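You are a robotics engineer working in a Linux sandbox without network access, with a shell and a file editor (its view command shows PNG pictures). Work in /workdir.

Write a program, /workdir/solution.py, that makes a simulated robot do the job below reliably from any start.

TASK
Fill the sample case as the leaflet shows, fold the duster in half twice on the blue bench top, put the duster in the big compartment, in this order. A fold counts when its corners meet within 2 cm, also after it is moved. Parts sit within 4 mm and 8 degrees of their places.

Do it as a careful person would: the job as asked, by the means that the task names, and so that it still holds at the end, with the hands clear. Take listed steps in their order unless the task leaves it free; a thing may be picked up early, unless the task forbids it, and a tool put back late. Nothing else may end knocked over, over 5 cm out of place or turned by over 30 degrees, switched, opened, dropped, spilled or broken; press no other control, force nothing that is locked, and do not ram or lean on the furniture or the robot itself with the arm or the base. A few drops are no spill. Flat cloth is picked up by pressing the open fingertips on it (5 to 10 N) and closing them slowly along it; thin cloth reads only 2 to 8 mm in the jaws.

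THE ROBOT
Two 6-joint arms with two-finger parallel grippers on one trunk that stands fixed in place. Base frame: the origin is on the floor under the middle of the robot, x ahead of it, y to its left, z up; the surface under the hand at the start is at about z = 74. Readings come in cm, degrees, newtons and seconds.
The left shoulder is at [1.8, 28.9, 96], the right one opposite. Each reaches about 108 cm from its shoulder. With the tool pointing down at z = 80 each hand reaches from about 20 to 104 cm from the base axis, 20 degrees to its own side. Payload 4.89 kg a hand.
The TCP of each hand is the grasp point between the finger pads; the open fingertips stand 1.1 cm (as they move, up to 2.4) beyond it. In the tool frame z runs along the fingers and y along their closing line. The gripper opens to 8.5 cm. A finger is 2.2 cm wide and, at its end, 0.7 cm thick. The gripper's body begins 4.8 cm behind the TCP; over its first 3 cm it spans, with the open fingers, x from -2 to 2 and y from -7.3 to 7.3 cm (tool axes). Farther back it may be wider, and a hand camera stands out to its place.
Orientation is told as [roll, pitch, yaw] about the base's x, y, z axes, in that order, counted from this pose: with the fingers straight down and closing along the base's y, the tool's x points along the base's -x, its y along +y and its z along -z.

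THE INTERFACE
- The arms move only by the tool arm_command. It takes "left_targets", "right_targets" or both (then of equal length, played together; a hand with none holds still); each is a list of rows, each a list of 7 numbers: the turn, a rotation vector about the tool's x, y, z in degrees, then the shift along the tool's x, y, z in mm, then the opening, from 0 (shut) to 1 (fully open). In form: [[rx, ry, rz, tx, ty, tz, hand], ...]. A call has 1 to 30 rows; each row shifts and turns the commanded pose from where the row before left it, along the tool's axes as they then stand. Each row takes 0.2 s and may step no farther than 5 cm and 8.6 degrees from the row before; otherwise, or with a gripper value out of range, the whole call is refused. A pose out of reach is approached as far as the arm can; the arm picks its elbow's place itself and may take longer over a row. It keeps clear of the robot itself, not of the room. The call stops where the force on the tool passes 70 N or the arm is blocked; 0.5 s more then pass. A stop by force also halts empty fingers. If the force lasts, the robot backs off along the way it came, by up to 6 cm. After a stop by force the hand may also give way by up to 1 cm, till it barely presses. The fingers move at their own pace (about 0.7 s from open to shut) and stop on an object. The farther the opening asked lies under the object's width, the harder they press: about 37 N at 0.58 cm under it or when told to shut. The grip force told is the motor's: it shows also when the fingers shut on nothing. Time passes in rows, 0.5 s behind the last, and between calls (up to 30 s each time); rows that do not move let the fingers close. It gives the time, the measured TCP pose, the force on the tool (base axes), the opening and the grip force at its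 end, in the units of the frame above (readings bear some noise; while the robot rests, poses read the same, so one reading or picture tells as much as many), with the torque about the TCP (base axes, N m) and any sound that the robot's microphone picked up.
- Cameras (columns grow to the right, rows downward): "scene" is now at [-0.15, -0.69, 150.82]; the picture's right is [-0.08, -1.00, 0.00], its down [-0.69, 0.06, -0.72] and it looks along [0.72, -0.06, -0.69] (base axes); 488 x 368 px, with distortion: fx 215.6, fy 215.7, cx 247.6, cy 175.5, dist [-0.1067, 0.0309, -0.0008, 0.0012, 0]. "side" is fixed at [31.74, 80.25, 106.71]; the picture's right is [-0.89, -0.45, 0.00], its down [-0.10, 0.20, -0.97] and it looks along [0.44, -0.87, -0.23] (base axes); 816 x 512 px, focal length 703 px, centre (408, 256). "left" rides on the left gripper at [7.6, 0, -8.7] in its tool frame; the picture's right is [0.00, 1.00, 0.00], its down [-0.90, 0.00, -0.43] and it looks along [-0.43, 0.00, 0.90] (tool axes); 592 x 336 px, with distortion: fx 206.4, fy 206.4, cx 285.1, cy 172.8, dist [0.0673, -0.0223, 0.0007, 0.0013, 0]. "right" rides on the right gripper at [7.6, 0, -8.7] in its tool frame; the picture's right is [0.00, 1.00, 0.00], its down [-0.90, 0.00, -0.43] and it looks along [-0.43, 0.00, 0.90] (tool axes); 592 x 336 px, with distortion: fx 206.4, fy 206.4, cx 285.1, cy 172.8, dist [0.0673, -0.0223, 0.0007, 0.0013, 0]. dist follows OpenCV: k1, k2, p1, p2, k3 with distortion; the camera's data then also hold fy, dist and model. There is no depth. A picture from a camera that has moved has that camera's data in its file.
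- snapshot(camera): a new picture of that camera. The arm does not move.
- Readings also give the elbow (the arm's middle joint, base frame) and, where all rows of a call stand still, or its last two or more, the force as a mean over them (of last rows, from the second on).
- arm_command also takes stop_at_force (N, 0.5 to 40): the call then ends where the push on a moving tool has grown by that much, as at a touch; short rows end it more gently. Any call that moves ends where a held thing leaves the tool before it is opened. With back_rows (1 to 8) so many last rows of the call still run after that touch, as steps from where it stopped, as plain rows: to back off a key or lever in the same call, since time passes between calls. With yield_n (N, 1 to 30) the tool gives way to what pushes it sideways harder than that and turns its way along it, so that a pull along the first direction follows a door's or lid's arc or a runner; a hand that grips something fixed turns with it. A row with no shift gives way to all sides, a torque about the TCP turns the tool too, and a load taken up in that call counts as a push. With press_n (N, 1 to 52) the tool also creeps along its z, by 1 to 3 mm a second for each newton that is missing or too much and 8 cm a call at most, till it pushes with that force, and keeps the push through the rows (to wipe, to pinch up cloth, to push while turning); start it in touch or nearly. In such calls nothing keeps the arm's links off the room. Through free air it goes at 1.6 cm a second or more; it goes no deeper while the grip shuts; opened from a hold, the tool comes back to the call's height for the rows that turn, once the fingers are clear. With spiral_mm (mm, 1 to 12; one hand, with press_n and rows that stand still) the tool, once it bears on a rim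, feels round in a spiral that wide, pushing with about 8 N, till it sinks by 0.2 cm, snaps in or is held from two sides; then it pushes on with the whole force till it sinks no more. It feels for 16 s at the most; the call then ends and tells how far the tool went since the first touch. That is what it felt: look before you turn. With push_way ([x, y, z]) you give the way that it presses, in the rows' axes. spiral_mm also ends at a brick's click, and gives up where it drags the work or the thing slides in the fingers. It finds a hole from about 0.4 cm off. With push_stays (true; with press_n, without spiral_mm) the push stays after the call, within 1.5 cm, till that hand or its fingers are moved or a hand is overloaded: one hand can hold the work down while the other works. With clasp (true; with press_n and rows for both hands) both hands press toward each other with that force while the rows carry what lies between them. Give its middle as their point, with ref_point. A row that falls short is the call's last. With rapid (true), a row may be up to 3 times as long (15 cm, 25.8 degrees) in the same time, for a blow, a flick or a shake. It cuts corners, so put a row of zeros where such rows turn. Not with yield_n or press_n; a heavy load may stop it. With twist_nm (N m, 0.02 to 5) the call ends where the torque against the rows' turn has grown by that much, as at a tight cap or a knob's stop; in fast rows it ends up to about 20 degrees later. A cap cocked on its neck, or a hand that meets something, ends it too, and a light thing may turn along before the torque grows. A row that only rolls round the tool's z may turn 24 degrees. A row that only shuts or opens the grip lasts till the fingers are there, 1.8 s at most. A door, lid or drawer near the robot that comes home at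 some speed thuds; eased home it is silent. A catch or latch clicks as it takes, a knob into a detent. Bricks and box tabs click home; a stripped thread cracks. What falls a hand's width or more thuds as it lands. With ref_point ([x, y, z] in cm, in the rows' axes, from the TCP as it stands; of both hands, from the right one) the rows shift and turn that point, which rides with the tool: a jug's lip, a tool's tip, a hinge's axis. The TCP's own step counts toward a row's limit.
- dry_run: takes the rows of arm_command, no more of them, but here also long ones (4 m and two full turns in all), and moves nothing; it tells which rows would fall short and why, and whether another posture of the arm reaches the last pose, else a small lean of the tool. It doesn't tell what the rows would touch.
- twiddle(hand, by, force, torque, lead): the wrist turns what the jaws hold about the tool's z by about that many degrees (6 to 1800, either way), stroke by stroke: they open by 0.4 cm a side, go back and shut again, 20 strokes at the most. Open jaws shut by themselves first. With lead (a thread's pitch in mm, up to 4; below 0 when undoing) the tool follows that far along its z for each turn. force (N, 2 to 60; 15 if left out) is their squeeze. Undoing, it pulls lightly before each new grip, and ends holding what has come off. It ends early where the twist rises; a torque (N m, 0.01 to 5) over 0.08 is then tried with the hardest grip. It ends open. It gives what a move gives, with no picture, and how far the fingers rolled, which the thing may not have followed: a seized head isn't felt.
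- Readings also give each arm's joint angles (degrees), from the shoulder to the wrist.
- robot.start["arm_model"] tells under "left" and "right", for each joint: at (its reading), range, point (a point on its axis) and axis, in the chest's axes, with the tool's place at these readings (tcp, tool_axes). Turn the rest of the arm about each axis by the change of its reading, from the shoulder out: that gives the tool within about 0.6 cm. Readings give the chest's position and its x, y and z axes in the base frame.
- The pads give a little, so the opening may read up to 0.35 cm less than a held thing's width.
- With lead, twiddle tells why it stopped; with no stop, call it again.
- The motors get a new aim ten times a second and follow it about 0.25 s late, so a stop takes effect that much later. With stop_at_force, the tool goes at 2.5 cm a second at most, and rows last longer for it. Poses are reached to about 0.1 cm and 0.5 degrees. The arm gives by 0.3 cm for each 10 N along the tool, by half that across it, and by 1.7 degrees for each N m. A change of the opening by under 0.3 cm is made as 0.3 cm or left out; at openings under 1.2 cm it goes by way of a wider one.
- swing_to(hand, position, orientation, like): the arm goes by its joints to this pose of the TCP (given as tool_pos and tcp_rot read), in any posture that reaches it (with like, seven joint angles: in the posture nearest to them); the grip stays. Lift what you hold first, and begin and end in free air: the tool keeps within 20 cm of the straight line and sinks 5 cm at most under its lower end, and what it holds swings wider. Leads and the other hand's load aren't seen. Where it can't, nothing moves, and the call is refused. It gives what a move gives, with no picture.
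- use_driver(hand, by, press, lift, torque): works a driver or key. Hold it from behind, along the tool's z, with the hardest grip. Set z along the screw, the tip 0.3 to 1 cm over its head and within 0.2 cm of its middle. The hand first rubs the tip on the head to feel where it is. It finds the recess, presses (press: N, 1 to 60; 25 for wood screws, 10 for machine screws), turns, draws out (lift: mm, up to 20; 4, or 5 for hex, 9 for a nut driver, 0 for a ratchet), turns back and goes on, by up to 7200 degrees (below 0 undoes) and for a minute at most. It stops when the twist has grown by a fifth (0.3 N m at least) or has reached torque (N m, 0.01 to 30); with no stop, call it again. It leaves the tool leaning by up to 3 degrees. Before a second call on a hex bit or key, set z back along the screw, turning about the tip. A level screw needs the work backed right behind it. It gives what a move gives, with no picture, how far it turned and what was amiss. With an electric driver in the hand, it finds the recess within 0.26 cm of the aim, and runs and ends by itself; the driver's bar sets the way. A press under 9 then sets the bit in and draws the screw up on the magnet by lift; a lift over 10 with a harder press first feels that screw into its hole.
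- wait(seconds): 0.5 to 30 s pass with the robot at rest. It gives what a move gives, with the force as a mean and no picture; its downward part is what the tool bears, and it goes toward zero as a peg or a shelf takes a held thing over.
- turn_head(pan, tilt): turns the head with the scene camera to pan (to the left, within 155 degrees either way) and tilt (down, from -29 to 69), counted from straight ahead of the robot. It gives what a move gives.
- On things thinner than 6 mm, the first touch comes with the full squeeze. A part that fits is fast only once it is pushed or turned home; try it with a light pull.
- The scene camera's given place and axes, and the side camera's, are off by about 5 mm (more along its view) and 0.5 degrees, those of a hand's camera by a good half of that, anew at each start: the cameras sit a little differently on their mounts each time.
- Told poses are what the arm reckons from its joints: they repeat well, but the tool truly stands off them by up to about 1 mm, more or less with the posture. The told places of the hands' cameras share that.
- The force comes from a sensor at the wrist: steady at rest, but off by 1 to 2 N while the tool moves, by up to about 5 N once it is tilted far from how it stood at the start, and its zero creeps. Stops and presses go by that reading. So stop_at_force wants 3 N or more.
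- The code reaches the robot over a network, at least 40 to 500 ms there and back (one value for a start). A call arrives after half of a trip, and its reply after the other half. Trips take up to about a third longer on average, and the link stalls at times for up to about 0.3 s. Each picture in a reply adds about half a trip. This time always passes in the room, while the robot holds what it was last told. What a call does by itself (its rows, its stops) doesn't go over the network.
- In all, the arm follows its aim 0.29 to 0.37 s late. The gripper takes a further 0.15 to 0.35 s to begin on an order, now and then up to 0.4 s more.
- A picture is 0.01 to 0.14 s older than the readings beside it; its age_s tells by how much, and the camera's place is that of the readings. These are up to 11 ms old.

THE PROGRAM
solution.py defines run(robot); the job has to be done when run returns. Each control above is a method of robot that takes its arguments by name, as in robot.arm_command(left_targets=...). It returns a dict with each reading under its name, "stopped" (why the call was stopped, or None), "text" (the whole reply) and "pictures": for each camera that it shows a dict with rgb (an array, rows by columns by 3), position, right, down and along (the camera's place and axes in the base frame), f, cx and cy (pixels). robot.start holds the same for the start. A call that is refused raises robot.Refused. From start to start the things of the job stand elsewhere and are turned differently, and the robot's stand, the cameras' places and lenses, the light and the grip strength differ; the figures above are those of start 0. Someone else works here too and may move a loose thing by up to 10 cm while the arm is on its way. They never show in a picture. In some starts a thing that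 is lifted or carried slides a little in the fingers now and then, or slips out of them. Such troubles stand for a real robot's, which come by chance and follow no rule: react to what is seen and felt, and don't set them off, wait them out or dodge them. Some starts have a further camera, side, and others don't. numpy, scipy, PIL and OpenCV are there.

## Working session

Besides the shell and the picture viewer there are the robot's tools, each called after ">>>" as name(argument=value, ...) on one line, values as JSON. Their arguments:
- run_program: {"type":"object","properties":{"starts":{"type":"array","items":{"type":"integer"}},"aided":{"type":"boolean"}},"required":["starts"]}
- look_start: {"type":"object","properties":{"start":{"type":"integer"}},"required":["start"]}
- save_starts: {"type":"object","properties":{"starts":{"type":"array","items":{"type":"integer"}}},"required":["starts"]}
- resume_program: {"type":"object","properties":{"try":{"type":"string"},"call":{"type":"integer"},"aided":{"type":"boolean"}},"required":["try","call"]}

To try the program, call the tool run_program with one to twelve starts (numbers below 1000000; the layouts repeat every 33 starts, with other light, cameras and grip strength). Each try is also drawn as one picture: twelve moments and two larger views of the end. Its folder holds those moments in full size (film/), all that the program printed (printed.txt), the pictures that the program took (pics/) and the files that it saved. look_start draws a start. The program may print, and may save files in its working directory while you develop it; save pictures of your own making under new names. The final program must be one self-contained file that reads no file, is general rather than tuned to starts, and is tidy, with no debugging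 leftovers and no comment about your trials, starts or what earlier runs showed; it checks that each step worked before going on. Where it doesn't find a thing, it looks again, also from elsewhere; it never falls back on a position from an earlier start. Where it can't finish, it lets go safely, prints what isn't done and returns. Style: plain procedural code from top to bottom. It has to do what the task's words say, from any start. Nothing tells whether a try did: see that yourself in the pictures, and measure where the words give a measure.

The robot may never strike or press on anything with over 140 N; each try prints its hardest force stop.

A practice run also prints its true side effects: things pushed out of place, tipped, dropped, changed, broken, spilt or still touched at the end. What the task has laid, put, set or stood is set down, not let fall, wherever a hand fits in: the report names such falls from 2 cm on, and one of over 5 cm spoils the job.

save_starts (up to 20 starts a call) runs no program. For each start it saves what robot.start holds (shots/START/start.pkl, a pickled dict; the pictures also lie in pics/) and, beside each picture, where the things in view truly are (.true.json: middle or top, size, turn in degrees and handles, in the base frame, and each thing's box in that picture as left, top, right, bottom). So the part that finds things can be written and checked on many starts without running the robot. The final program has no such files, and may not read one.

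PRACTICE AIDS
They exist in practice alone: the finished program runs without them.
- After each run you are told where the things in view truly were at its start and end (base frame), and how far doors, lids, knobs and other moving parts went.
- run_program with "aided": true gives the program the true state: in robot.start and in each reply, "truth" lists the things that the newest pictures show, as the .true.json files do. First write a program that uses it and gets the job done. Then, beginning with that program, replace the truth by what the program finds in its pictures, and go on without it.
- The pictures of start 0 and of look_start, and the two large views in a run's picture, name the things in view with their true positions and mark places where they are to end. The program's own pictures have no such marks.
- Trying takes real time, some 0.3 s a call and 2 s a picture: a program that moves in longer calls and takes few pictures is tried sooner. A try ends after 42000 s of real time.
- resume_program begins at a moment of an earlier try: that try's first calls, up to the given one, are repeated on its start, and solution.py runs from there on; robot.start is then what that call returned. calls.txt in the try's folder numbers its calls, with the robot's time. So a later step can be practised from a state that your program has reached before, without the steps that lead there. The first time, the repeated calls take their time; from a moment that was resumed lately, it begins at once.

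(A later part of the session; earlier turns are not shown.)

>>> run_program(starts=[137,144,153,156,159,160,161,163,164,132,136,140], aided=true)

```text
start 137: the program ran to its end; ended at 866 s after 497 calls; force stops 0; side effects: sc cloth is still touched; picture: runs/021_start137/film.png
truly, at the start (base frame, cm): sample case middle [78.0, 2.9, 75.1], turned -86.0 degrees; neon sample middle [71.9, -24.4, 74.8], turned -72.0 degrees; neon sample middle [88.1, -46.4, 74.8], turned -58.0 degrees; neon sample middle [63.5, -20.3, 74.8], turned -156.0 degrees; neon sample middle [76.8, -29.8, 74.8], turned -72.0 degrees; neon sample middle [64.3, -30.9, 74.8], turned -163.0 degrees; neon sample middle [79.3, -35.8, 74.8], turned 69.0 degrees; neon sample middle [87.9, -28.6, 74.8], turned -64.0 degrees; neon sample middle [67.3, -48.1, 74.8], turned -146.0 degrees; remote middle [87.2, -18.5, 74.8], turned 50.0 degrees; battery pack middle [95.8, -25.2, 75.1], turned -92.0 degrees; duster middle [83.7, 26.8, 76.1], its own corners [[78.2, 35.7, 74.2], [83.5, 29.1, 74.1], [92.3, 24.4, 74.1], [81.3, 33.5, 76.3]], 20% lying open; blue bench top top [94.0, 10.0, 74.0], turned -90.0 degrees; big compartment top [71.7, 6.4, 74.5], turned -86.0 degrees
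truly, at the end (base frame, cm): sample case middle [77.7, 3.0, 75.1], turned -86.0 degrees; neon sample middle [87.2, 15.2, 75.3], turned 94.0 degrees; neon sample middle [87.4, 12.0, 75.3], turned -86.0 degrees; neon sample middle [87.7, 8.7, 75.3], turned -86.0 degrees; neon sample middle [87.9, 5.4, 75.3], turned -86.0 degrees; neon sample middle [88.3, 2.2, 75.3], turned -86.0 degrees; neon sample middle [88.4, -1.2, 75.3], turned 94.0 degrees; neon sample middle [88.7, -4.5, 75.3], turned -86.0 degrees; neon sample middle [88.9, -7.8, 75.3], turned -86.0 degrees; remote middle [77.2, -7.1, 75.3], turned 94.0 degrees; battery pack middle [67.9, -7.8, 75.6], turned -85.0 degrees; duster middle [71.6, -30.9, 75.3], its own corners [[80.9, -45.5, 82.1], [80.1, -21.8, 83.9], [59.2, -14.9, 74.6], [56.4, -44.3, 74.1]], 82% lying open; blue bench top top [94.0, 10.0, 74.0], turned -90.0 degrees; big compartment top [71.5, 6.5, 74.5], turned -86.0 degrees; leaflet middle [114.6, -2.6, 87.3], turned -100.0 degrees; parts box middle [120.0, -48.0, 77.0], turned -81.0 degrees

start 144: the program ran to its end; ended at 842 s after 463 calls; force stops 0; side effects: sc cloth is still touched; picture: runs/021_start144/film.png
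truly, at the start (base frame, cm): sample case middle [81.0, 3.3, 75.1], turned -5.0 degrees; neon sample middle [66.9, -18.8, 74.8], turned 92.0 degrees; neon sample middle [66.0, -45.5, 74.8], turned -161.0 degrees; neon sample middle [66.3, -33.3, 74.8], turned -6.0 degrees; neon sample middle [85.7, -41.5, 74.8], turned -104.0 degrees; neon sample middle [75.1, -32.1, 74.8], turned 142.0 degrees; neon sample middle [86.1, -31.4, 74.8], turned 66.0 degrees; neon sample middle [97.5, -21.1, 74.8], turned -3.0 degrees; neon sample middle [64.1, -24.6, 74.8], turned -104.0 degrees; remote middle [75.0, -43.0, 74.8], turned 41.0 degrees; battery pack middle [82.7, -21.9, 75.1], turned -33.0 degrees; duster middle [86.8, 34.9, 75.6], its own corners [[79.2, 43.0, 74.3], [85.4, 37.3, 74.1], [95.7, 32.3, 74.1], [89.3, 44.6, 74.1]], 28% lying open; blue bench top top [94.0, 10.0, 74.0], turned -90.0 degrees; big compartment top [76.5, -2.3, 74.5], turned -5.0 degrees
truly, at the end (base frame, cm): sample case middle [80.9, 3.2, 75.1], turned -5.0 degrees; neon sample middle [70.3, 14.6, 75.3], turned 175.0 degrees; neon sample middle [73.6, 14.3, 75.3], turned -5.0 degrees; neon sample middle [76.9, 13.9, 75.3], turned -5.0 degrees; neon sample middle [80.2, 13.6, 75.3], turned -5.0 degrees; neon sample middle [83.4, 13.3, 75.3], turned 175.0 degrees; neon sample middle [86.7, 13.3, 75.3], turned -5.0 degrees; neon sample middle [90.0, 13.0, 75.3], turned -5.0 degrees; neon sample middle [93.3, 12.7, 75.3], turned 175.0 degrees; remote middle [90.8, 1.1, 75.3], turned 175.0 degrees; battery pack middle [90.0, -8.2, 75.6], turned -5.0 degrees; duster middle [69.4, -33.5, 75.2], its own corners [[58.0, -34.1, 74.1], [74.2, -19.5, 81.4], [55.1, -35.1, 75.8], [78.9, -50.0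, 74.1]], 46% lying open; blue bench top top [94.0, 10.0, 74.0], turned -90.0 degrees; big compartment top [76.4, -2.4, 74.5], turned -5.0 degrees; leaflet middle [114.2, -6.5, 87.3], turned -97.0 degrees

start 153: the program ran to its end; ended at 1126 s after 556 calls; force stops 0; side effects: sc cloth is still touched; picture: runs/021_start153/film.png
truly, at the start (base frame, cm): sample case middle [78.7, 8.3, 75.1], turned -100.0 degrees; neon sample middle [71.8, -26.3, 74.8], turned 49.0 degrees; neon sample middle [81.2, -15.2, 74.8], turned 103.0 degrees; neon sample middle [99.3, -17.9, 74.8], turned 174.0 degrees; neon sample middle [95.4, -38.1, 74.8], turned -49.0 degrees; neon sample middle [64.1, -20.7, 74.8], turned -172.0 degrees; neon sample middle [77.5, -43.6, 74.8], turned 19.0 degrees; neon sample middle [66.3, -35.6, 74.8], turned -96.0 degrees; neon sample middle [85.2, -32.2, 74.8], turned -97.0 degrees; remote middle [83.3, -23.7, 74.8], turned -82.0 degrees; battery pack middle [95.6, -27.8, 75.1], turned 107.0 degrees; duster middle [87.2, 34.0, 75.7], its own corners [[77.4, 39.4, 77.1], [85.0, 35.4, 74.1], [93.9, 36.2, 74.1], [85.7, 43.4, 74.1]], 28% lying open; blue bench top top [94.0, 15.0, 74.0], turned -90.0 degrees; big compartment top [73.5, 13.3, 74.5], turned -100.0 degrees
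truly, at the end (base frame, cm): sample case middle [78.4, 8.3, 75.1], turned -100.0 degrees; neon sample middle [90.6, 17.9, 75.3], turned -100.0 degrees; neon sample middle [90.1, 14.6, 75.3], turned 80.0 degrees; neon sample middle [89.4, 11.4, 75.3], turned 80.0 degrees; neon sample middle [88.8, 8.2, 75.3], turned -100.0 degrees; neon sample middle [88.3, 4.9, 75.3], turned -100.0 degrees; neon sample middle [87.7, 1.6, 75.3], turned 80.0 degrees; neon sample middle [87.1, -1.6, 75.3], turned -100.0 degrees; neon sample middle [86.6, -4.8, 75.3], turned -100.0 degrees; remote middle [75.4, -1.3, 75.3], turned -100.0 degrees; battery pack middle [66.2, 0.3, 75.6], turned 80.0 degrees; duster middle [66.1, -23.1, 75.9], its own corners [[59.2, -14.2, 74.5], [70.4, -34.9, 74.7], [62.2, -29.8, 74.1], [57.6, -15.2, 75.0]], 26% lying open; blue bench top top [94.0, 15.0, 74.0], turned -90.0 degrees; big compartment top [73.2, 13.3, 74.5], turned -100.0 degrees

start 156: the program ran to its end; ended at 1300 s after 665 calls; force stops 0; side effects: sc cloth is still touched; picture: runs/021_start156/film.png
truly, at the start (base frame, cm): sample case middle [87.0, 3.2, 75.1], turned -98.0 degrees; neon sample middle [95.2, -19.1, 74.8], turned -116.0 degrees; neon sample middle [82.6, -38.0, 74.8], turned -69.0 degrees; neon sample middle [77.4, -23.3, 74.8], turned -75.0 degrees; neon sample middle [96.2, -39.6, 74.8], turned -160.0 degrees; neon sample middle [80.6, -45.7, 74.8], turned 137.0 degrees; neon sample middle [104.1, -34.1, 74.8], turned 17.0 degrees; neon sample middle [69.5, -38.8, 74.8], turned 83.0 degrees; neon sample middle [72.1, -32.3, 74.8], turned -140.0 degrees; remote middle [85.8, -26.7, 74.8], turned -15.0 degrees; battery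 pack middle [88.7, -44.4, 75.1], turned -12.0 degrees; duster middle [87.1, 34.7, 75.7], its own corners [[81.7, 44.0, 76.6], [86.6, 36.3, 74.1], [96.0, 31.5, 74.1], [87.4, 44.0, 74.5]], 25% lying open; blue bench top top [99.0, 10.0, 74.0], turned -90.0 degrees; big compartment top [81.6, 8.0, 74.5], turned -98.0 degrees
truly, at the end (base frame, cm): sample case middle [86.6, 3.3, 75.1], turned -98.0 degrees; neon sample middle [98.4, 13.4, 75.3], turned -98.0 degrees; neon sample middle [97.9, 10.1, 75.3], turned -98.0 degrees; neon sample middle [97.5, 6.9, 75.3], turned -97.0 degrees; neon sample middle [97.1, 3.6, 75.3], turned -98.0 degrees; neon sample middle [96.6, 0.3, 75.3], turned 82.0 degrees; neon sample middle [96.2, -3.0, 75.3], turned 82.0 degrees; neon sample middle [95.7, -6.1, 75.3], turned 82.0 degrees; neon sample middle [95.3, -9.5, 75.3], turned -99.0 degrees; remote middle [84.0, -6.4, 75.3], turned -98.0 degrees; battery pack middle [74.8, -5.2, 75.6], turned -98.0 degrees; duster middle [74.6, -24.9, 76.9], its own corners [[72.8, -29.7, 74.1], [75.6, -25.2, 74.1], [59.8, -22.9, 76.1], [70.9, -20.7, 74.1]], 20% lying open; blue bench top top [99.0, 10.0, 74.0], turned -90.0 degrees; big compartment top [81.2, 8.1, 74.5], turned -98.0 degrees

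start 159: the program ran to its end; ended at 1247 s after 684 calls; force stops 0; side effects: sc cloth is still touched; picture: runs/021_start159/film.png
truly, at the start (base frame, cm): sample case middle [84.0, 11.2, 75.1], turned -84.0 degrees; neon sample middle [90.0, -11.6, 74.8], turned 84.0 degrees; neon sample middle [69.3, -33.4, 74.8], turned 104.0 degrees; neon sample middle [81.2, -18.5, 74.8], turned 84.0 degrees; neon sample middle [96.1, -36.8, 74.8], turned 6.0 degrees; neon sample middle [69.5, -26.9, 74.8], turned -80.0 degrees; neon sample middle [100.9, -22.3, 74.8], turned 168.0 degrees; neon sample middle [71.5, -9.3, 74.8], turned 85.0 degrees; neon sample middle [83.4, -26.2, 74.8], turned -167.0 degrees; remote middle [100.5, -12.1, 74.8], turned -87.0 degrees; battery pack middle [91.0, -23.4, 75.1], turned 41.0 degrees; duster middle [87.2, 42.3, 76.2], its own corners [[78.6, 47.3, 75.4], [85.9, 44.7, 74.1], [93.6, 43.7, 74.1], [80.4, 46.8, 75.8]], 19% lying open; blue bench top top [99.0, 20.0, 74.0], turned -90.0 degrees; big compartment top [77.6, 14.6, 74.5], turned -84.0 degrees
truly, at the end (base frame, cm): sample case middle [83.4, 11.2, 75.1], turned -84.0 degrees; neon sample middle [92.6, 23.6, 75.3], turned 96.0 degrees; neon sample middle [92.9, 20.5, 75.3], turned -84.0 degrees; neon sample middle [93.2, 17.2, 75.3], turned 96.0 degrees; neon sample middle [93.5, 13.9, 75.3], turned -85.0 degrees; neon sample middle [93.9, 10.5, 75.3], turned -84.0 degrees; neon sample middle [94.2, 7.2, 75.3], turned 95.0 degrees; neon sample middle [94.5, 4.0, 75.3], turned 96.0 degrees; neon sample middle [94.9, 0.7, 75.3], turned -84.0 degrees; remote middle [83.2, 1.1, 75.3], turned -84.0 degrees; battery pack middle [73.9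, 0.2, 75.6], turned 96.0 degrees; duster middle [56.3, -23.5, 93.2], its own corners [[60.7, -37.4, 80.9], [55.6, -9.3, 79.4], [56.9, -12.5, 107.7], [56.9, -36.7, 107.5]], 13% lying open; blue bench top top [99.0, 20.0, 74.0], turned -90.0 degrees; big compartment top [77.1, 14.6, 74.5], turned -84.0 degrees

start 160: the program ran to its end; ended at 1096 s after 545 calls; force stops 0; side effects: sc cloth is still touched; picture: runs/021_start160/film.png
truly, at the start (base frame, cm): sample case middle [80.6, 9.9, 75.1], turned -89.0 degrees; neon sample middle [83.3, -32.1, 74.8], turned -11.0 degrees; neon sample middle [75.1, -39.4, 74.8], turned -95.0 degrees; neon sample middle [66.6, -24.2, 74.8], turned -84.0 degrees; neon sample middle [79.4, -21.3, 74.8], turned -100.0 degrees; neon sample middle [92.6, -33.6, 74.8], turned -72.0 degrees; neon sample middle [97.5, -22.9, 74.8], turned 150.0 degrees; neon sample middle [75.1, -13.0, 74.8], turned 19.0 degrees; neon sample middle [64.7, -15.6, 74.8], turned -83.0 degrees; remote middle [90.7, -12.9, 74.8], turned -63.0 degrees; battery pack middle [77.3, -27.2, 75.1], turned -8.0 degrees; duster middle [80.9, 44.0, 76.5], its own corners [[72.8, 49.9, 74.3], [80.9, 45.6, 74.1], [88.2, 45.0, 74.1], [75.5, 49.7, 76.4]], 19% lying open; blue bench top top [94.0, 20.0, 74.0], turned -90.0 degrees; big compartment top [74.5, 13.7, 74.5], turned -89.0 degrees
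truly, at the end (base frame, cm): sample case middle [80.5, 9.9, 75.1], turned -89.0 degrees; neon sample middle [90.6, 21.6, 75.3], turned 91.0 degrees; neon sample middle [90.7, 18.4, 75.3], turned -89.0 degrees; neon sample middle [90.7, 15.1, 75.3], turned -89.0 degrees; neon sample middle [90.7, 11.7, 75.3], turned -88.0 degrees; neon sample middle [90.8, 8.5, 75.3], turned -89.0 degrees; neon sample middle [90.9, 5.2, 75.3], turned 91.0 degrees; neon sample middle [91.1, 1.9, 75.3], turned 91.0 degrees; neon sample middle [91.1, -1.4, 75.3], turned -89.0 degrees; remote middle [79.4, -0.1, 75.3], turned -89.0 degrees; battery pack middle [70.2, -0.3, 75.6], turned -89.0 degrees; duster middle [69.1, -22.3, 75.6], its own corners [[67.6, -15.4, 81.9], [55.0, -17.1, 74.1], [70.7, -41.7, 74.8], [67.6, -29.3, 74.9]], 44% lying open; blue bench top top [94.0, 20.0, 74.0], turned -90.0 degrees; big compartment top [74.4, 13.7, 74.5], turned -89.0 degrees; marker middle [70.1, -79.8, 74.8], turned 5.0 degrees; leaflet middle [113.0, 5.1, 87.3], turned -86.0 degrees

start 161: the program ran to its end; ended at 983 s after 462 calls; force stops 0; side effects: sc cloth is still touched; picture: runs/021_start161/film.png
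truly, at the start (base frame, cm): sample case middle [79.3, 3.1, 75.1], turned -93.0 degrees; neon sample middle [85.0, -26.8, 74.8], turned -99.0 degrees; neon sample middle [86.6, -45.4, 74.8], turned 71.0 degrees; neon sample middle [71.5, -32.1, 74.8], turned 133.0 degrees; neon sample middle [97.4, -42.2, 74.8], turned 163.0 degrees; neon sample middle [64.9, -44.2, 74.8], turned 46.0 degrees; neon sample middle [71.5, -38.1, 74.8], turned -91.0 degrees; neon sample middle [87.2, -39.1, 74.8], turned 88.0 degrees; neon sample middle [67.2, -23.3, 74.8], turned 75.0 degrees; remote middle [91.8, -18.3, 74.8], turned -110.0 degrees; battery pack middle [96.4, -29.0, 75.1], turned -80.0 degrees; duster middle [84.6, 37.3, 76.5], its own corners [[77.4, 44.4, 76.3], [85.1, 39.2, 74.1], [91.6, 37.7, 74.1], [79.9, 42.8, 77.5]], 18% lying open; blue bench top top [94.0, 10.0, 74.0], turned -90.0 degrees; big compartment top [73.6, 7.4, 74.5], turned -93.0 degrees
truly, at the end (base frame, cm): sample case middle [79.2, 3.1, 75.1], turned -93.0 degrees; neon sample middle [90.1, 14.2, 75.3], turned -93.0 degrees; neon sample middle [90.0, 10.8, 75.3], turned 87.0 degrees; neon sample middle [89.8, 7.6, 75.3], turned 87.0 degrees; neon sample middle [89.7, 4.2, 75.3], turned 87.0 degrees; neon sample middle [89.5, 1.0, 75.3], turned 87.0 degrees; neon sample middle [89.5, -2.2, 75.3], turned -93.0 degrees; neon sample middle [89.2, -5.6, 75.3], turned 87.0 degrees; neon sample middle [89.0, -8.9, 75.3], turned 87.0 degrees; remote middle [77.5, -6.8, 75.3], turned -93.0 degrees; battery pack middle [68.2, -6.3, 75.6], turned -93.0 degrees; duster middle [75.1, -31.2, 76.9], its own corners [[62.2, -45.9, 74.4], [62.7, -17.0, 74.1], [81.6, -17.8, 87.5], [81.9, -45.5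, 87.0]], 71% lying open; blue bench top top [94.0, 10.0, 74.0], turned -90.0 degrees; big compartment top [73.4, 7.4, 74.5], turned -93.0 degrees; leaflet middle [114.9, -6.7, 87.3], turned -96.0 degrees; parts box middle [120.0, -48.0, 77.0], turned -81.0 degrees

start 163: the program ran to its end; ended at 744 s after 433 calls; force stops 0; side effects: none; picture: runs/021_start163/film.png
truly, at the start (base frame, cm): sample case middle [80.8, 11.0, 75.1], turned 163.0 degrees; neon sample middle [60.0, -17.4, 74.8], turned 171.0 degrees; neon sample middle [77.3, -18.4, 74.8], turned -59.0 degrees; neon sample middle [73.7, -11.7, 74.8], turned -89.0 degrees; neon sample middle [77.0, -25.6, 74.8], turned -58.0 degrees; neon sample middle [66.8, -23.3, 74.8], turned -89.0 degrees; neon sample middle [75.1, -36.6, 74.8], turned 116.0 degrees; neon sample middle [84.3, -20.5, 74.8], turned -9.0 degrees; neon sample middle [67.5, -28.4, 74.8], turned -105.0 degrees; remote middle [90.3, -22.1, 74.8], turned 163.0 degrees; battery pack middle [96.7, -20.4, 75.1], turned -2.0 degrees; duster middle [83.4, 44.2, 75.7], its own corners [[75.0, 51.0, 74.9], [82.7, 45.8, 74.1], [91.4, 44.0, 74.1], [83.1, 54.1, 74.1]], 26% lying open; blue bench top top [94.0, 20.0, 74.0], turned -90.0 degrees; big compartment top [86.4, 15.5, 74.5], turned 163.0 degrees
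truly, at the end (base frame, cm): sample case middle [80.6, 10.3, 75.1], turned 164.0 degrees; neon sample middle [88.8, -3.0, 75.3], turned 164.0 degrees; neon sample middle [85.6, -2.0, 75.3], turned -16.0 degrees; neon sample middle [82.4, -1.1, 75.3], turned -16.0 degrees; neon sample middle [79.3, -0.2, 75.3], turned -16.0 degrees; neon sample middle [76.1, 0.7, 75.3], turned -16.0 degrees; neon sample middle [72.9, 1.6, 75.3], turned 164.0 degrees; neon sample middle [69.8, 2.6, 75.3], turned -16.0 degrees; neon sample middle [66.6, 3.5, 75.3], turned -16.0 degrees; remote middle [71.3, 14.2, 75.3], turned 164.0 degrees; battery pack middle [74.0, 23.1, 75.6], turned -17.0 degrees; duster middle [68.0, -28.8, 74.3], its own corners [[61.0, -14.6, 74.6], [60.5, -14.6, 74.3], [60.8, -42.9, 75.3], [61.8, -43.4, 74.5]], 51% lying open; blue bench top top [94.0, 20.0, 74.0], turned -90.0 degrees; big compartment top [86.1, 14.9, 74.5], turned 164.0 degrees

start 164: the program ran to its end; ended at 875 s after 513 calls; force stops 0; side effects: sc cloth is still touched; picture: runs/021_start164/film.png
truly, at the start (base frame, cm): sample case middle [82.7, 3.9, 75.1], turned -96.0 degrees; neon sample middle [80.4, -26.5, 74.8], turned 99.0 degrees; neon sample middle [68.5, -33.9, 74.8], turned 34.0 degrees; neon sample middle [68.2, -23.8, 74.8], turned -154.0 degrees; neon sample middle [88.3, -20.2, 74.8], turned -110.0 degrees; neon sample middle [85.6, -47.2, 74.8], turned -126.0 degrees; neon sample middle [77.2, -39.0, 74.8], turned -72.0 degrees; neon sample middle [76.4, -20.7, 74.8], turned -113.0 degrees; neon sample middle [71.8, -44.3, 74.8], turned -70.0 degrees; remote middle [97.8, -34.9, 74.8], turned 85.0 degrees; battery pack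 middle [85.3, -40.1, 75.1], turned 162.0 degrees; duster middle [84.6, 28.8, 76.0], its own corners [[76.0, 32.4, 74.6], [84.2, 32.1, 74.1], [93.9, 27.8, 74.3], [75.9, 33.1, 74.2]], 20% lying open; blue bench top top [94.0, 10.0, 74.0], turned -90.0 degrees; big compartment top [77.2, 8.5, 74.5], turned -96.0 degrees
truly, at the end (base frame, cm): sample case middle [82.1, 3.9, 75.1], turned -96.0 degrees; neon sample middle [93.7, 14.3, 75.3], turned 84.0 degrees; neon sample middle [93.2, 11.0, 75.3], turned 84.0 degrees; neon sample middle [92.9, 7.8, 75.3], turned -96.0 degrees; neon sample middle [92.5, 4.5, 75.3], turned -96.0 degrees; neon sample middle [92.2, 1.2, 75.3], turned -96.0 degrees; neon sample middle [91.9, -2.0, 75.3], turned -96.0 degrees; neon sample middle [91.5, -5.3, 75.3], turned -95.0 degrees; neon sample middle [91.2, -8.6, 75.3], turned -95.0 degrees; remote middle [79.8, -5.8, 75.3], turned 85.0 degrees; battery pack middle [70.5, -4.9, 75.6], turned 84.0 degrees; duster middle [72.1, -33.1, 75.3], its own corners [[76.5, -15.7, 82.8], [69.1, -36.8, 74.1], [72.3, -53.0, 74.1], [56.3, -29.9, 71.7]], 61% lying open; blue bench top top [94.0, 10.0, 74.0], turned -90.0 degrees; big compartment top [76.6, 8.5, 74.5], turned -96.0 degrees; leaflet middle [113.7, -8.6, 87.3], turned -88.0 degrees; parts box middle [120.0, -48.0, 77.0], turned -81.0 degrees

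start 132: the program ran to its end; ended at 1148 s after 573 calls; force stops 0; side effects: none; picture: runs/021_start132/film.png
truly, at the start (base frame, cm): sample case middle [81.7, 0.9, 75.1], turned 165.0 degrees; neon sample middle [98.4, -38.3, 74.8], turned -103.0 degrees; neon sample middle [71.1, -30.1, 74.8], turned -85.0 degrees; neon sample middle [68.4, -22.5, 74.8], turned -107.0 degrees; neon sample middle [67.7, -35.6, 74.8], turned -75.0 degrees; neon sample middle [77.1, -41.9, 74.8], turned 101.0 degrees; neon sample middle [86.5, -34.9, 74.8], turned -86.0 degrees; neon sample middle [81.4, -21.8, 74.8], turned -87.0 degrees; neon sample middle [68.2, -42.1, 74.8], turned 48.0 degrees; remote middle [99.2, -26.6, 74.8], turned 173.0 degrees; battery pack middle [83.9, -28.3, 75.1], turned 105.0 degrees; duster middle [82.5, 32.9, 76.4], its own corners [[78.6, 42.4, 76.4], [83.4, 36.8, 74.1], [91.4, 28.5, 74.5], [81.4, 40.2, 76.4]], 20% lying open; blue bench top top [94.0, 10.0, 74.0], turned -90.0 degrees; big compartment top [87.2, 5.7, 74.5], turned 165.0 degrees
truly, at the end (base frame, cm): sample case middle [81.7, 0.8, 75.1], turned 165.0 degrees; neon sample middle [90.1, -12.3, 75.3], turned -14.0 degrees; neon sample middle [87.0, -11.4, 75.3], turned -15.0 degrees; neon sample middle [83.8, -10.6, 75.3], turned -15.0 degrees; neon sample middle [80.5, -9.7, 75.3], turned -15.0 degrees; neon sample middle [77.3, -8.9, 75.3], turned 165.0 degrees; neon sample middle [74.2, -8.1, 75.3], turned -15.0 degrees; neon sample middle [70.9, -7.2, 75.3], turned -15.0 degrees; neon sample middle [67.9, -6.3, 75.3], turned 165.0 degrees; remote middle [72.3, 4.4, 75.3], turned -15.0 degrees; battery pack middle [74.7, 13.4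, 75.6], turned 165.0 degrees; duster middle [68.3, 39.5, 74.2], its own corners [[61.5, 53.9, 74.9], [61.1, 24.9, 74.3], [61.2, 24.9, 74.1], [61.3, 53.7, 74.3]], 50% lying open; blue bench top top [94.0, 10.0, 74.0], turned -90.0 degrees; big compartment top [87.1, 5.6, 74.5], turned 165.0 degrees

start 136: the program ran to its end; ended at 1080 s after 629 calls; force stops 0; side effects: none; picture: runs/021_start136/film.png
truly, at the start (base frame, cm): sample case middle [79.9, 1.5, 75.1], turned 82.0 degrees; neon sample middle [79.0, -20.0, 74.8], turned -79.0 degrees; neon sample middle [65.3, -30.4, 74.8], turned -87.0 degrees; neon sample middle [72.6, -25.0, 74.8], turned 96.0 degrees; neon sample middle [77.4, -42.8, 74.8], turned -88.0 degrees; neon sample middle [64.5, -39.6, 74.8], turned -57.0 degrees; neon sample middle [73.6, -33.4, 74.8], turned 157.0 degrees; neon sample middle [95.9, -20.1, 74.8], turned 42.0 degrees; neon sample middle [63.5, -23.4, 74.8], turned 179.0 degrees; remote middle [86.8, -33.4, 74.8], turned -107.0 degrees; battery pack middle [103.0, -29.0, 75.1], turned -63.0 degrees; duster middle [77.2, 32.3, 75.7], its own corners [[69.1, 39.5, 75.6], [76.3, 36.0, 74.1], [87.4, 28.3, 74.6], [77.7, 42.0, 74.1]], 27% lying open; blue bench top top [94.0, 10.0, 74.0], turned -90.0 degrees; big compartment top [85.3, -3.3, 74.5], turned 82.0 degrees
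truly, at the end (base frame, cm): sample case middle [79.7, 1.5, 75.1], turned 82.0 degrees; neon sample middle [67.8, -8.5, 75.3], turned -98.0 degrees; neon sample middle [68.2, -5.3, 75.3], turned -98.0 degrees; neon sample middle [68.7, -2.0, 75.3], turned 83.0 degrees; neon sample middle [69.1, 1.3, 75.3], turned -98.0 degrees; neon sample middle [69.5, 4.6, 75.3], turned -98.0 degrees; neon sample middle [69.9, 7.8, 75.3], turned 82.0 degrees; neon sample middle [70.4, 11.1, 75.3], turned 82.0 degrees; neon sample middle [70.9, 14.3, 75.3], turned 82.0 degrees; remote middle [82.1, 11.3, 75.3], turned -98.0 degrees; battery pack middle [91.4, 10.0, 75.6], turned -97.0 degrees; duster middle [75.9, 39.1, 75.0], its own corners [[84.6, 27.1, 74.1], [84.2, 26.3, 74.1], [71.6, 41.1, 74.4], [70.7, 43.9, 75.4]], 32% lying open; blue bench top top [94.0, 10.0, 74.0], turned -90.0 degrees; big compartment top [85.1, -3.3, 74.5], turned 82.0 degrees

start 140: the program ran to its end; ended at 884 s after 433 calls; force stops 0; side effects: sc cloth is still touched; picture: runs/021_start140/film.png
truly, at the start (base frame, cm): sample case middle [79.2, -2.4, 75.1], turned 7.0 degrees; neon sample middle [71.1, -49.6, 74.8], turned -83.0 degrees; neon sample middle [67.8, -36.2, 74.8], turned 76.0 degrees; neon sample middle [68.9, -26.3, 74.8], turned -85.0 degrees; neon sample middle [84.6, -30.9, 74.8], turned 6.0 degrees; neon sample middle [72.0, -41.1, 74.8], turned -102.0 degrees; neon sample middle [92.9, -46.0, 74.8], turned -71.0 degrees; neon sample middle [83.0, -42.5, 74.8], turned 57.0 degrees; neon sample middle [77.6, -32.8, 74.8], turned -113.0 degrees; remote middle [92.5, -25.5, 74.8], turned 105.0 degrees; battery pack middle [83.9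, -50.3, 75.1], turned 43.0 degrees; duster middle [79.2, 26.8, 75.8], its own corners [[70.8, 33.6, 75.2], [78.2, 31.3, 74.1], [86.0, 28.4, 74.1], [72.0, 32.2, 75.5]], 19% lying open; blue bench top top [94.0, 5.0, 74.0], turned -90.0 degrees; big compartment top [76.0, -8.9, 74.5], turned 7.0 degrees
truly, at the end (base frame, cm): sample case middle [79.2, -2.4, 75.1], turned 7.0 degrees; neon sample middle [66.4, 6.4, 75.3], turned 7.0 degrees; neon sample middle [69.7, 6.9, 75.3], turned -173.0 degrees; neon sample middle [72.9, 7.3, 75.3], turned 7.0 degrees; neon sample middle [76.1, 7.7, 75.3], turned -173.0 degrees; neon sample middle [79.5, 8.2, 75.3], turned 7.0 degrees; neon sample middle [82.7, 8.6, 75.3], turned 7.0 degrees; neon sample middle [86.0, 8.9, 75.3], turned -173.0 degrees; neon sample middle [89.3, 9.4, 75.3], turned -173.0 degrees; remote middle [89.2, -2.4, 75.3], turned -173.0 degrees; battery pack middle [90.4, -11.6, 75.6], turned -173.0 degrees; duster middle [69.2, 34.5, 74.4], its own corners [[61.8, 49.0, 74.1], [62.4, 19.8, 74.1], [64.3, 20.0, 78.1], [63.3, 48.8, 78.0]], 51% lying open; blue bench top top [94.0, 5.0, 74.0], turned -90.0 degrees; big compartment top [76.0, -8.9, 74.5], turned 7.0 degrees
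```

```bash
cd /workdir && for r in $(ls runs | grep ^021); do python3 tl.py $r | cut -c1-260 | awk '/stow 3/{f=1} NR==1||f||/False/' ; done; grep -c TROUBLE runs/021_*/log.txt | grep -v ":0"; grep -h "left over" runs/021_*/log.txt
```

```text
021_start132 STOP 5 (right hand): the held thing left the tool L238 L240 [left 20.47 front 58.0 ] L245 
  A0/0 box[17.68,15.76]0.67 p#249(0.2) e3.2 e1.8 e0.8 d3.9 t#261(0.24) e-5.9 e0.7 R272 d2.8 t#276(0.24) STOP 8 (right hand): the held thing left the tool ! spread 0 False 468.0 R283 L286 
  A0/0 box[15.05,13.83]0.78 p#290(0.36) e0.2 d3.7 t#298(0.16) e-9.5 e-0.3 R309 d2.9 t#313(0.28) STOP 10 (left hand): the held thing left the tool ! spread 0 False 562.9 R320 L323 
  A0/2 box[15.37,15.16]0.95 fit [15.37, 15.16, 14.9] [0.41, 0.41, 0.54, 0.22, 0.63, 0.32] 0.5 L489 edge[60.79,31.0,6.59]15.47 slid L495 edge[54.64,32.66,0.0]15.36 t#498(0.44,0.44) stow 3 True 984.5 L507 
  A0/2 box[15.96,15.36]0.96 fit [15.96, 15.12, 15.34] [0.22, 0.51, 0.51, 0.22, 0.73, 0.0] 0.6 stowed True p#511(0.88) side e9.8 e3.4 e3.2 e0.1 d3.4 t#525(0.2) e0.2 R532 d3.5 t#536(0.16) e3.3 e-0.7 R545 spread 0 True 1074.4 L549 
  A0/0 box[29.68,29.52]0.96 L551 edge[59.25,38.39,-1.57]28.82 slid L557 edge[55.51,39.19,1.27]28.14 t#560(0.24,0.2) below fold 1 True 1133.2
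021_start136 L232 L234 [left 18.1 front 58.0 ] L239 
  A0/0 box[29.7,27.61]0.82 p#297(0.28) side e7.6 e4.2 e2.8 e2.2 e1.0 e-0.3 d3.0 t#315(0.2) e-11.1 e-1.5 spread 0 False 484.4 R327 L331 
  A0/0 box[34.54,11.57]0.64 p#335(0.4) e1.8 e1.5 e0.9 e1.0 e0.1 d3.5 t#351(0.2) e-14.1 e-4.7 spread 0 False 548.6 R363 L367 
  A0/0 box[23.83,13.25]0.69 p#371(0.48) e4.6 e2.4 e2.0 e0.9 e-0.0 d3.4 t#387(0.28) e-9.4 e-0.0 R398 d4.0 t#402(0.4) STOP 5 (right hand): the held thing left the tool ! spread 0 False 631.4 R410 L413 
  A0/2 box[15.0,15.0]0.98 fit [15.0, 15.0, 14.88] [0.64, 0.54, 0.41, 0.36, 0.32, 0.63] 0.9 L531 edge[61.84,29.84,0.0]15.0 slid L537 edge[55.36,30.11,0.0]15.0 t#540(0.56,0.44) stow 3 True 914.5 L549 
  A0/2 box[15.87,15.44]0.97 fit [15.87, 15.32, 15.39] [0.64, 0.41, 0.2, 0.63, 0.54, 0.61] 1.0 stowed True p#553(0.48) side e6.4 e1.5 e0.2 d3.4 t#565(0.32) e-11.4 e-2.7 spread 0 False 968.2 R577 L581 
  A0/0 box[24.2,13.9]0.75 p#585(0.28) side e-0.2 d0.8 spread 0 False 1005.8 R594 L597 
  A0/0 box[17.88,14.16]0.74 p#601(0.36) e2.4 e2.4 e0.9 e0.1 d2.1 t#615(1.0) e-16.1 e-6.4 spread 0 False 1063.6 R627
021_start137 L265 L267 [right -12.68 front 57.95 ] L272 
  A0/2 box[15.15,14.96]0.97 fit [15.15, 14.96, 14.76] [0.4, 0.5, 0.78, 0.28, 0.54, 0.28] 0.6 L397 edge[61.03,-25.22,0.58]15.13 slid L403 edge[54.91,-24.72,0.57]15.25 t#406(0.51,0.51) stow 3 True 702.8 L415 
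  A0/2 box[15.96,15.2]0.95 fit [15.96, 14.71, 15.2] [0.32, 0.42, 0.64, 0.22, 0.54, 0.22] 0.6 stowed True p#419(0.41) side e3.1 e2.4 e2.1 e1.4 e0.3 d3.4 t#435(0.19) e-4.8 e2.7 e1.6 e0.3 R450 d4.8 t#454(0.43) STOP 7 (left hand): the held thing left the tool ! sp
  A0/0 box[25.82,13.29]0.79 p#469(0.24) e8.1 e5.3 e-0.5 d3.0 t#481(0.19) e2.1 e0.6 R490 d4.0 t#494(0.19)
021_start140 L229 L231 [left 15.67 front 58.1 ] L236 
  A0/2 box[15.12,15.07]0.96 fit [15.12, 15.07, 14.91] [0.57, 0.22, 0.36, 0.42, 0.22, 0.14] 0.6 L345 edge[60.52,28.27,-2.4]15.2 slid L351 edge[55.23,27.63,-0.71]15.14 t#354(0.49,0.43) stow 3 True 720.1 L363 
  A0/2 box[16.06,15.58]0.95 fit [16.06, 15.58, 15.32] [0.45, 0.41, 0.42, 0.5, 0.14, 0.22] 0.7 stowed True p#367(0.2) side e5.0 e2.0 e0.8 d4.1 t#379(0.2) e2.2 e1.6 e1.6 e0.5 R392 d3.9 t#396(0.2) e2.4 e-0.1 R405 spread 0 True 815.9 L409 
  A0/0 box[29.65,27.61]0.9 L411 edge[59.02,33.19,2.31]28.96 slid L417 edge[56.14,34.91,-3.25]28.24 slid L423 edge[55.5,34.68,-1.14]27.81 t#426(0.2,0.2) below
021_start144 L245 L247 [right -14.6 front 58.0 ] L252 
  A0/0 box[19.8,15.38]0.77 STOP 2 (left hand): the held thing left the tool p#256(0.0) side R259 spread 0 False 413.0 L262 
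  A0/2 box[15.05,14.94]0.98 fit [14.94, 14.92, 15.02] [0.42, 0.3, 0.41, 0.14, 0.41, 0.45] 0.5 L366 edge[60.81,-27.23,2.09]14.99 slid L372 edge[55.12,-26.67,0.0]14.88 t#375(0.48,0.51) stow 3 True 679.2 L384 
  A0/2 box[15.81,15.53]0.96 fit [15.81, 15.19, 15.53] [0.22, 0.2, 0.2, 0.22, 0.36, 0.0] 0.5 stowed True p#388(0.29) side e-4.5 e2.5 e1.6 e0.2 d2.3 t#404(0.32) e-8.2 e-0.4 R415 d5.3 t#419(0.48) STOP 9 (left hand): the held thing left the tool ! spread 0 False 7
  A0/0 box[14.97,11.84]0.7 p#433(0.29) e10.5 e5.1 e2.6 e2.0 e0.6 d4.0 t#449(0.24) e3.9 e1.0 e0.2 R460 d3.5
021_start153 STOP 4 (left hand): the held thing left the tool STOP 5 (right hand): the held thing left the tool L294 L296 [right -8.72 front 58.0 ] L301 
  A0/2 box[15.25,15.03]0.96 fit [15.03, 15.25, 14.57] [0.73, 0.67, 0.32, 0.32, 0.78, 0.5] 0.8 L467 edge[61.19,-21.0,-1.77]15.04 slid L473 edge[54.99,-20.56,-1.53]15.13 t#476(0.48,0.44) stow 3 True 962.3 L485 
  A0/2 box[16.13,15.36]0.96 fit [16.13, 15.19, 15.22] [0.41, 0.51, 0.32, 0.41, 0.5, 0.2] 1.1 stowed True p#489(0.29) side e4.8 e1.9 e1.6 e1.2 e-0.0 d3.1 t#505(0.29) e-7.7 e1.6 e1.3 e-0.0 R520 d3.1 t#524(0.24) e-14.6 e3.0 e-0.6 spread 0 False 1070.6 R538 L542 
  A0/0 box[30.47,12.51]0.71 p#546(0.2) side e4.0 e0.6 d3.9 t#556(0.48)
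021_start156 L295 L297 [right -13.42 front 63.05 ] L302 
  A0/1 box[30.61,15.97]0.95 fit [30.61, 15.63, 15.4] [29.4, 28.91, 2.38, 2.28, 30.11, 28.35] 0.2 p#384(0.41) side e7.4 e2.5 e-0.3 d2.5 t#396(0.31) e-15.6 e-5.9 spread 0 False 749.9 R408 L412 
  A0/0 box[34.99,15.98]0.56 p#468(0.29) side e9.7 e-1.1 e2.9 e-0.5 d2.9 t#484(0.31) e-10.1 e0.9 e-0.4 R497 d2.9 t#501(0.36) STOP 11 (left hand): the held thing left the tool ! spread 0 False 956.0 R508 L511 
  A0/0 box[20.14,13.06]0.7 p#515(0.29) e5.4 e0.7 d3.8 t#525(0.24) e-8.2 e2.6 e0.1 R538 d-10.3 spread 0 False 1031.9 R544 L547 
  A0/0 box[22.14,17.28]0.62 p#551(0.31) e3.0 e-0.3 d3.2 t#561(0.29) e-10.8 e-1.2 spread 0 False 1101.1 R573 L577 
  A0/0 box[26.34,24.74]0.54 p#629(0.29) side e8.7 e3.2 e1.4 e1.2 e0.2 d-2.8 spread 0 False 1249.2 R646 L649 
021_start159 L265 L267 [right -4.76 front 63.0 ] L272 
  A0/0 box[30.92,22.04]0.51 p#366(0.48) side e4.6 e2.9 e0.5 d3.2 t#378(0.32) e-13.6 e-4.3 spread 0 False 650.9 R390 L394 
  A0/0 box[23.04,19.33]0.65 p#398(0.48) e3.6 e2.4 e0.2 d1.4 spread 0 False 690.9 R411 L414 
  A0/2 box[15.22,15.13]0.97 fit [15.13, 15.01, 15.15] [0.32, 0.81, 0.41, 0.42, 0.54, 0.4] 0.9 L631 edge[66.23,-17.15,1.41]15.29 slid L637 edge[59.68,-16.86,0.0]15.24 t#640(0.51,0.45) stow 3 True 1172.5 L649 
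  A0/2 box[15.91,15.09]0.95 fit [15.91, 14.83, 15.08] [1.24, 0.9, 0.63, 1.5, 0.61, 0.36] 0.5 stowed True p#653(1.04) side e10.8 e5.2 e2.0 e0.5 d3.8 t#667(0.19) e2.1 e1.6 e-0.7 R678 d3.4 t#682(0.19)
021_start160 STOP 1 (right hand): the held thing left the tool L283 L285 [right -5.04 front 57.95 ] L290 
  A0/2 box[15.62,14.91]0.95 fit [15.62, 14.67, 14.9] [0.89, 1.49, 1.7, 0.67, 0.89, 0.22] 0.3 L453 edge[60.93,-17.13,2.86]15.37 slid L459 edge[54.76,-17.02,0.0]15.36 t#462(1.24,0.48) stow 3 True 932.9 L471 
  A0/2 box[16.25,15.11]0.93 fit [16.25, 13.96, 15.11] [0.4, 1.56, 1.25, 0.81, 1.12, 0.41] 0.4 stowed True p#475(1.15) side e5.9 e3.0 e1.2 e0.1 d3.3 t#489(0.32) e5.5 e1.8 e1.8 e0.6 R502 d4.0 t#506(0.21) e-1.3 e2.5 e-0.0 R519 spread 0 True 1035.3 L523 
  A0/0 box[27.89,25.91]0.61 p#527(0.23) side e8.4 e3.3 e0.4 d3.5 t#539(1.03) e-0.8
021_start161 STOP 4 (right hand): the held thing left the tool L271 L273 [right -12.2 front 58.0 ] L278 
  A0/2 box[15.13,14.93]0.98 fit [15.13, 14.9, 14.78] [0.22, 0.2, 0.51, 0.1, 0.3, 0.32] 0.5 L378 edge[61.36,-24.54,0.0]15.12 slid L384 edge[54.88,-24.37,0.0]15.24 t#387(0.45,0.48) stow 3 True 817.9 L396 
  A0/2 box[15.97,14.81]0.97 fit [15.97, 14.42, 14.8] [0.14, 0.2, 0.41, 0.1, 0.3, 0.22] 0.6 stowed True p#400(0.26) side e6.8 e0.9 e-0.0 d3.4 t#412(0.19) e1.9 e1.4 e0.9 e0.6 R425 d3.9 t#429(0.19) e3.2 e-0.7 R438 spread 0 True 920.8 L442 
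  A0/0 box[29.73,25.45]0.96 L444 edge[59.34,-29.14,-3.31]29.26 slid L450 edge[55.97,-31.56,4.72]28.29 slid L456 edge[55.11,-31.15,1.05]27.66 t#459(0.26,0.19)
021_start163 L219 L221 [right -9.54 front 58.0 ] L226 
  A0/2 box[15.23,15.08]0.96 fit [15.23, 15.08, 14.93] [0.57, 0.1, 0.4, 0.3, 0.4, 0.41] 0.6 L338 edge[60.81,-23.28,4.5]15.37 slid L344 edge[55.04,-21.49,0.54]15.37 t#347(0.43,0.43) stow 3 True 579.9 L356 
  A0/2 box[15.94,15.47]0.96 fit [15.94, 15.47, 15.22] [0.41, 0.28, 0.14, 0.36, 0.5, 0.14] 0.7 stowed True p#360(0.19) side e9.9 e4.8 e1.4 e0.8 d4.1 t#374(0.27) e1.0 e-0.8 R383 d2.8 t#387(0.16) e1.7 e0.0 R396 spread 0 True 661.5 L400 
  A0/0 box[30.65,25.45]0.8 L402 edge[62.44,-32.28,5.08]28.72 slid L408 edge[56.06,-28.02,-5.11]27.82 slid L414 edge[55.22,-28.32,-1.58]27.41 t#417(0.19,0.19) below fold 1 True 726.1 L432 
  A0/1 box[30.35,15.11]0.94 fit [30.35, 14.65, 14.68] [0.5, 1.12, 28.3, 28.81, 28.3, 28.83] 1.0
021_start164 L241 L243 [right -11.96 front 57.9 ] L248 
  A0/2 box[15.11,15.0]0.97 fit [15.11, 14.88, 15.0] [0.45, 0.41, 0.5, 0.42, 0.22, 0.14] 0.6 L406 edge[60.81,-25.46,4.72]15.21 slid L412 edge[55.24,-23.74,0.0]15.12 t#415(0.43,0.52) stow 3 True 711.6 L424 
  A0/2 box[15.91,15.27]0.96 fit [15.91, 15.2, 15.24] [0.45, 0.32, 0.5, 0.22, 0.22, 0.22] 0.6 stowed True STOP 2 (left hand): the held thing left the tool p#428(0.0) side R431 spread 0 False 736.5 L434 
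  A0/0 box[16.2,15.67]0.94 p#438(0.2) side e11.1 e2.3 e1.1 e0.9 e0.9 e0.7 d4.1 t#456(0.2) e1.8 e1.1 e-0.3 R467 d3.1 t#471(0.2) e3.3 e-0.5 R480 spread 0 True 820.7 L484 
  A0/0 box[27.72,27.24]0.72 p#488(0.28) side e10.8 e3.1 e0.7 d4.0 t#500(0.2) e3.0 e2.9 e1.7 e0.9 e0.2
left over [] 379.1 1197
left over [] 323.8 1068
left over [] 418.4 1266
left over [] 404.2 1287
left over [] 389.1 1271
left over [] 540.6 1642
left over [] 522.4 1606
left over [] 417.6 1297
left over [] 505.4 1541
left over [] 500.6 1551
left over [] 297.6 999
left over [] 362.7 1140
```

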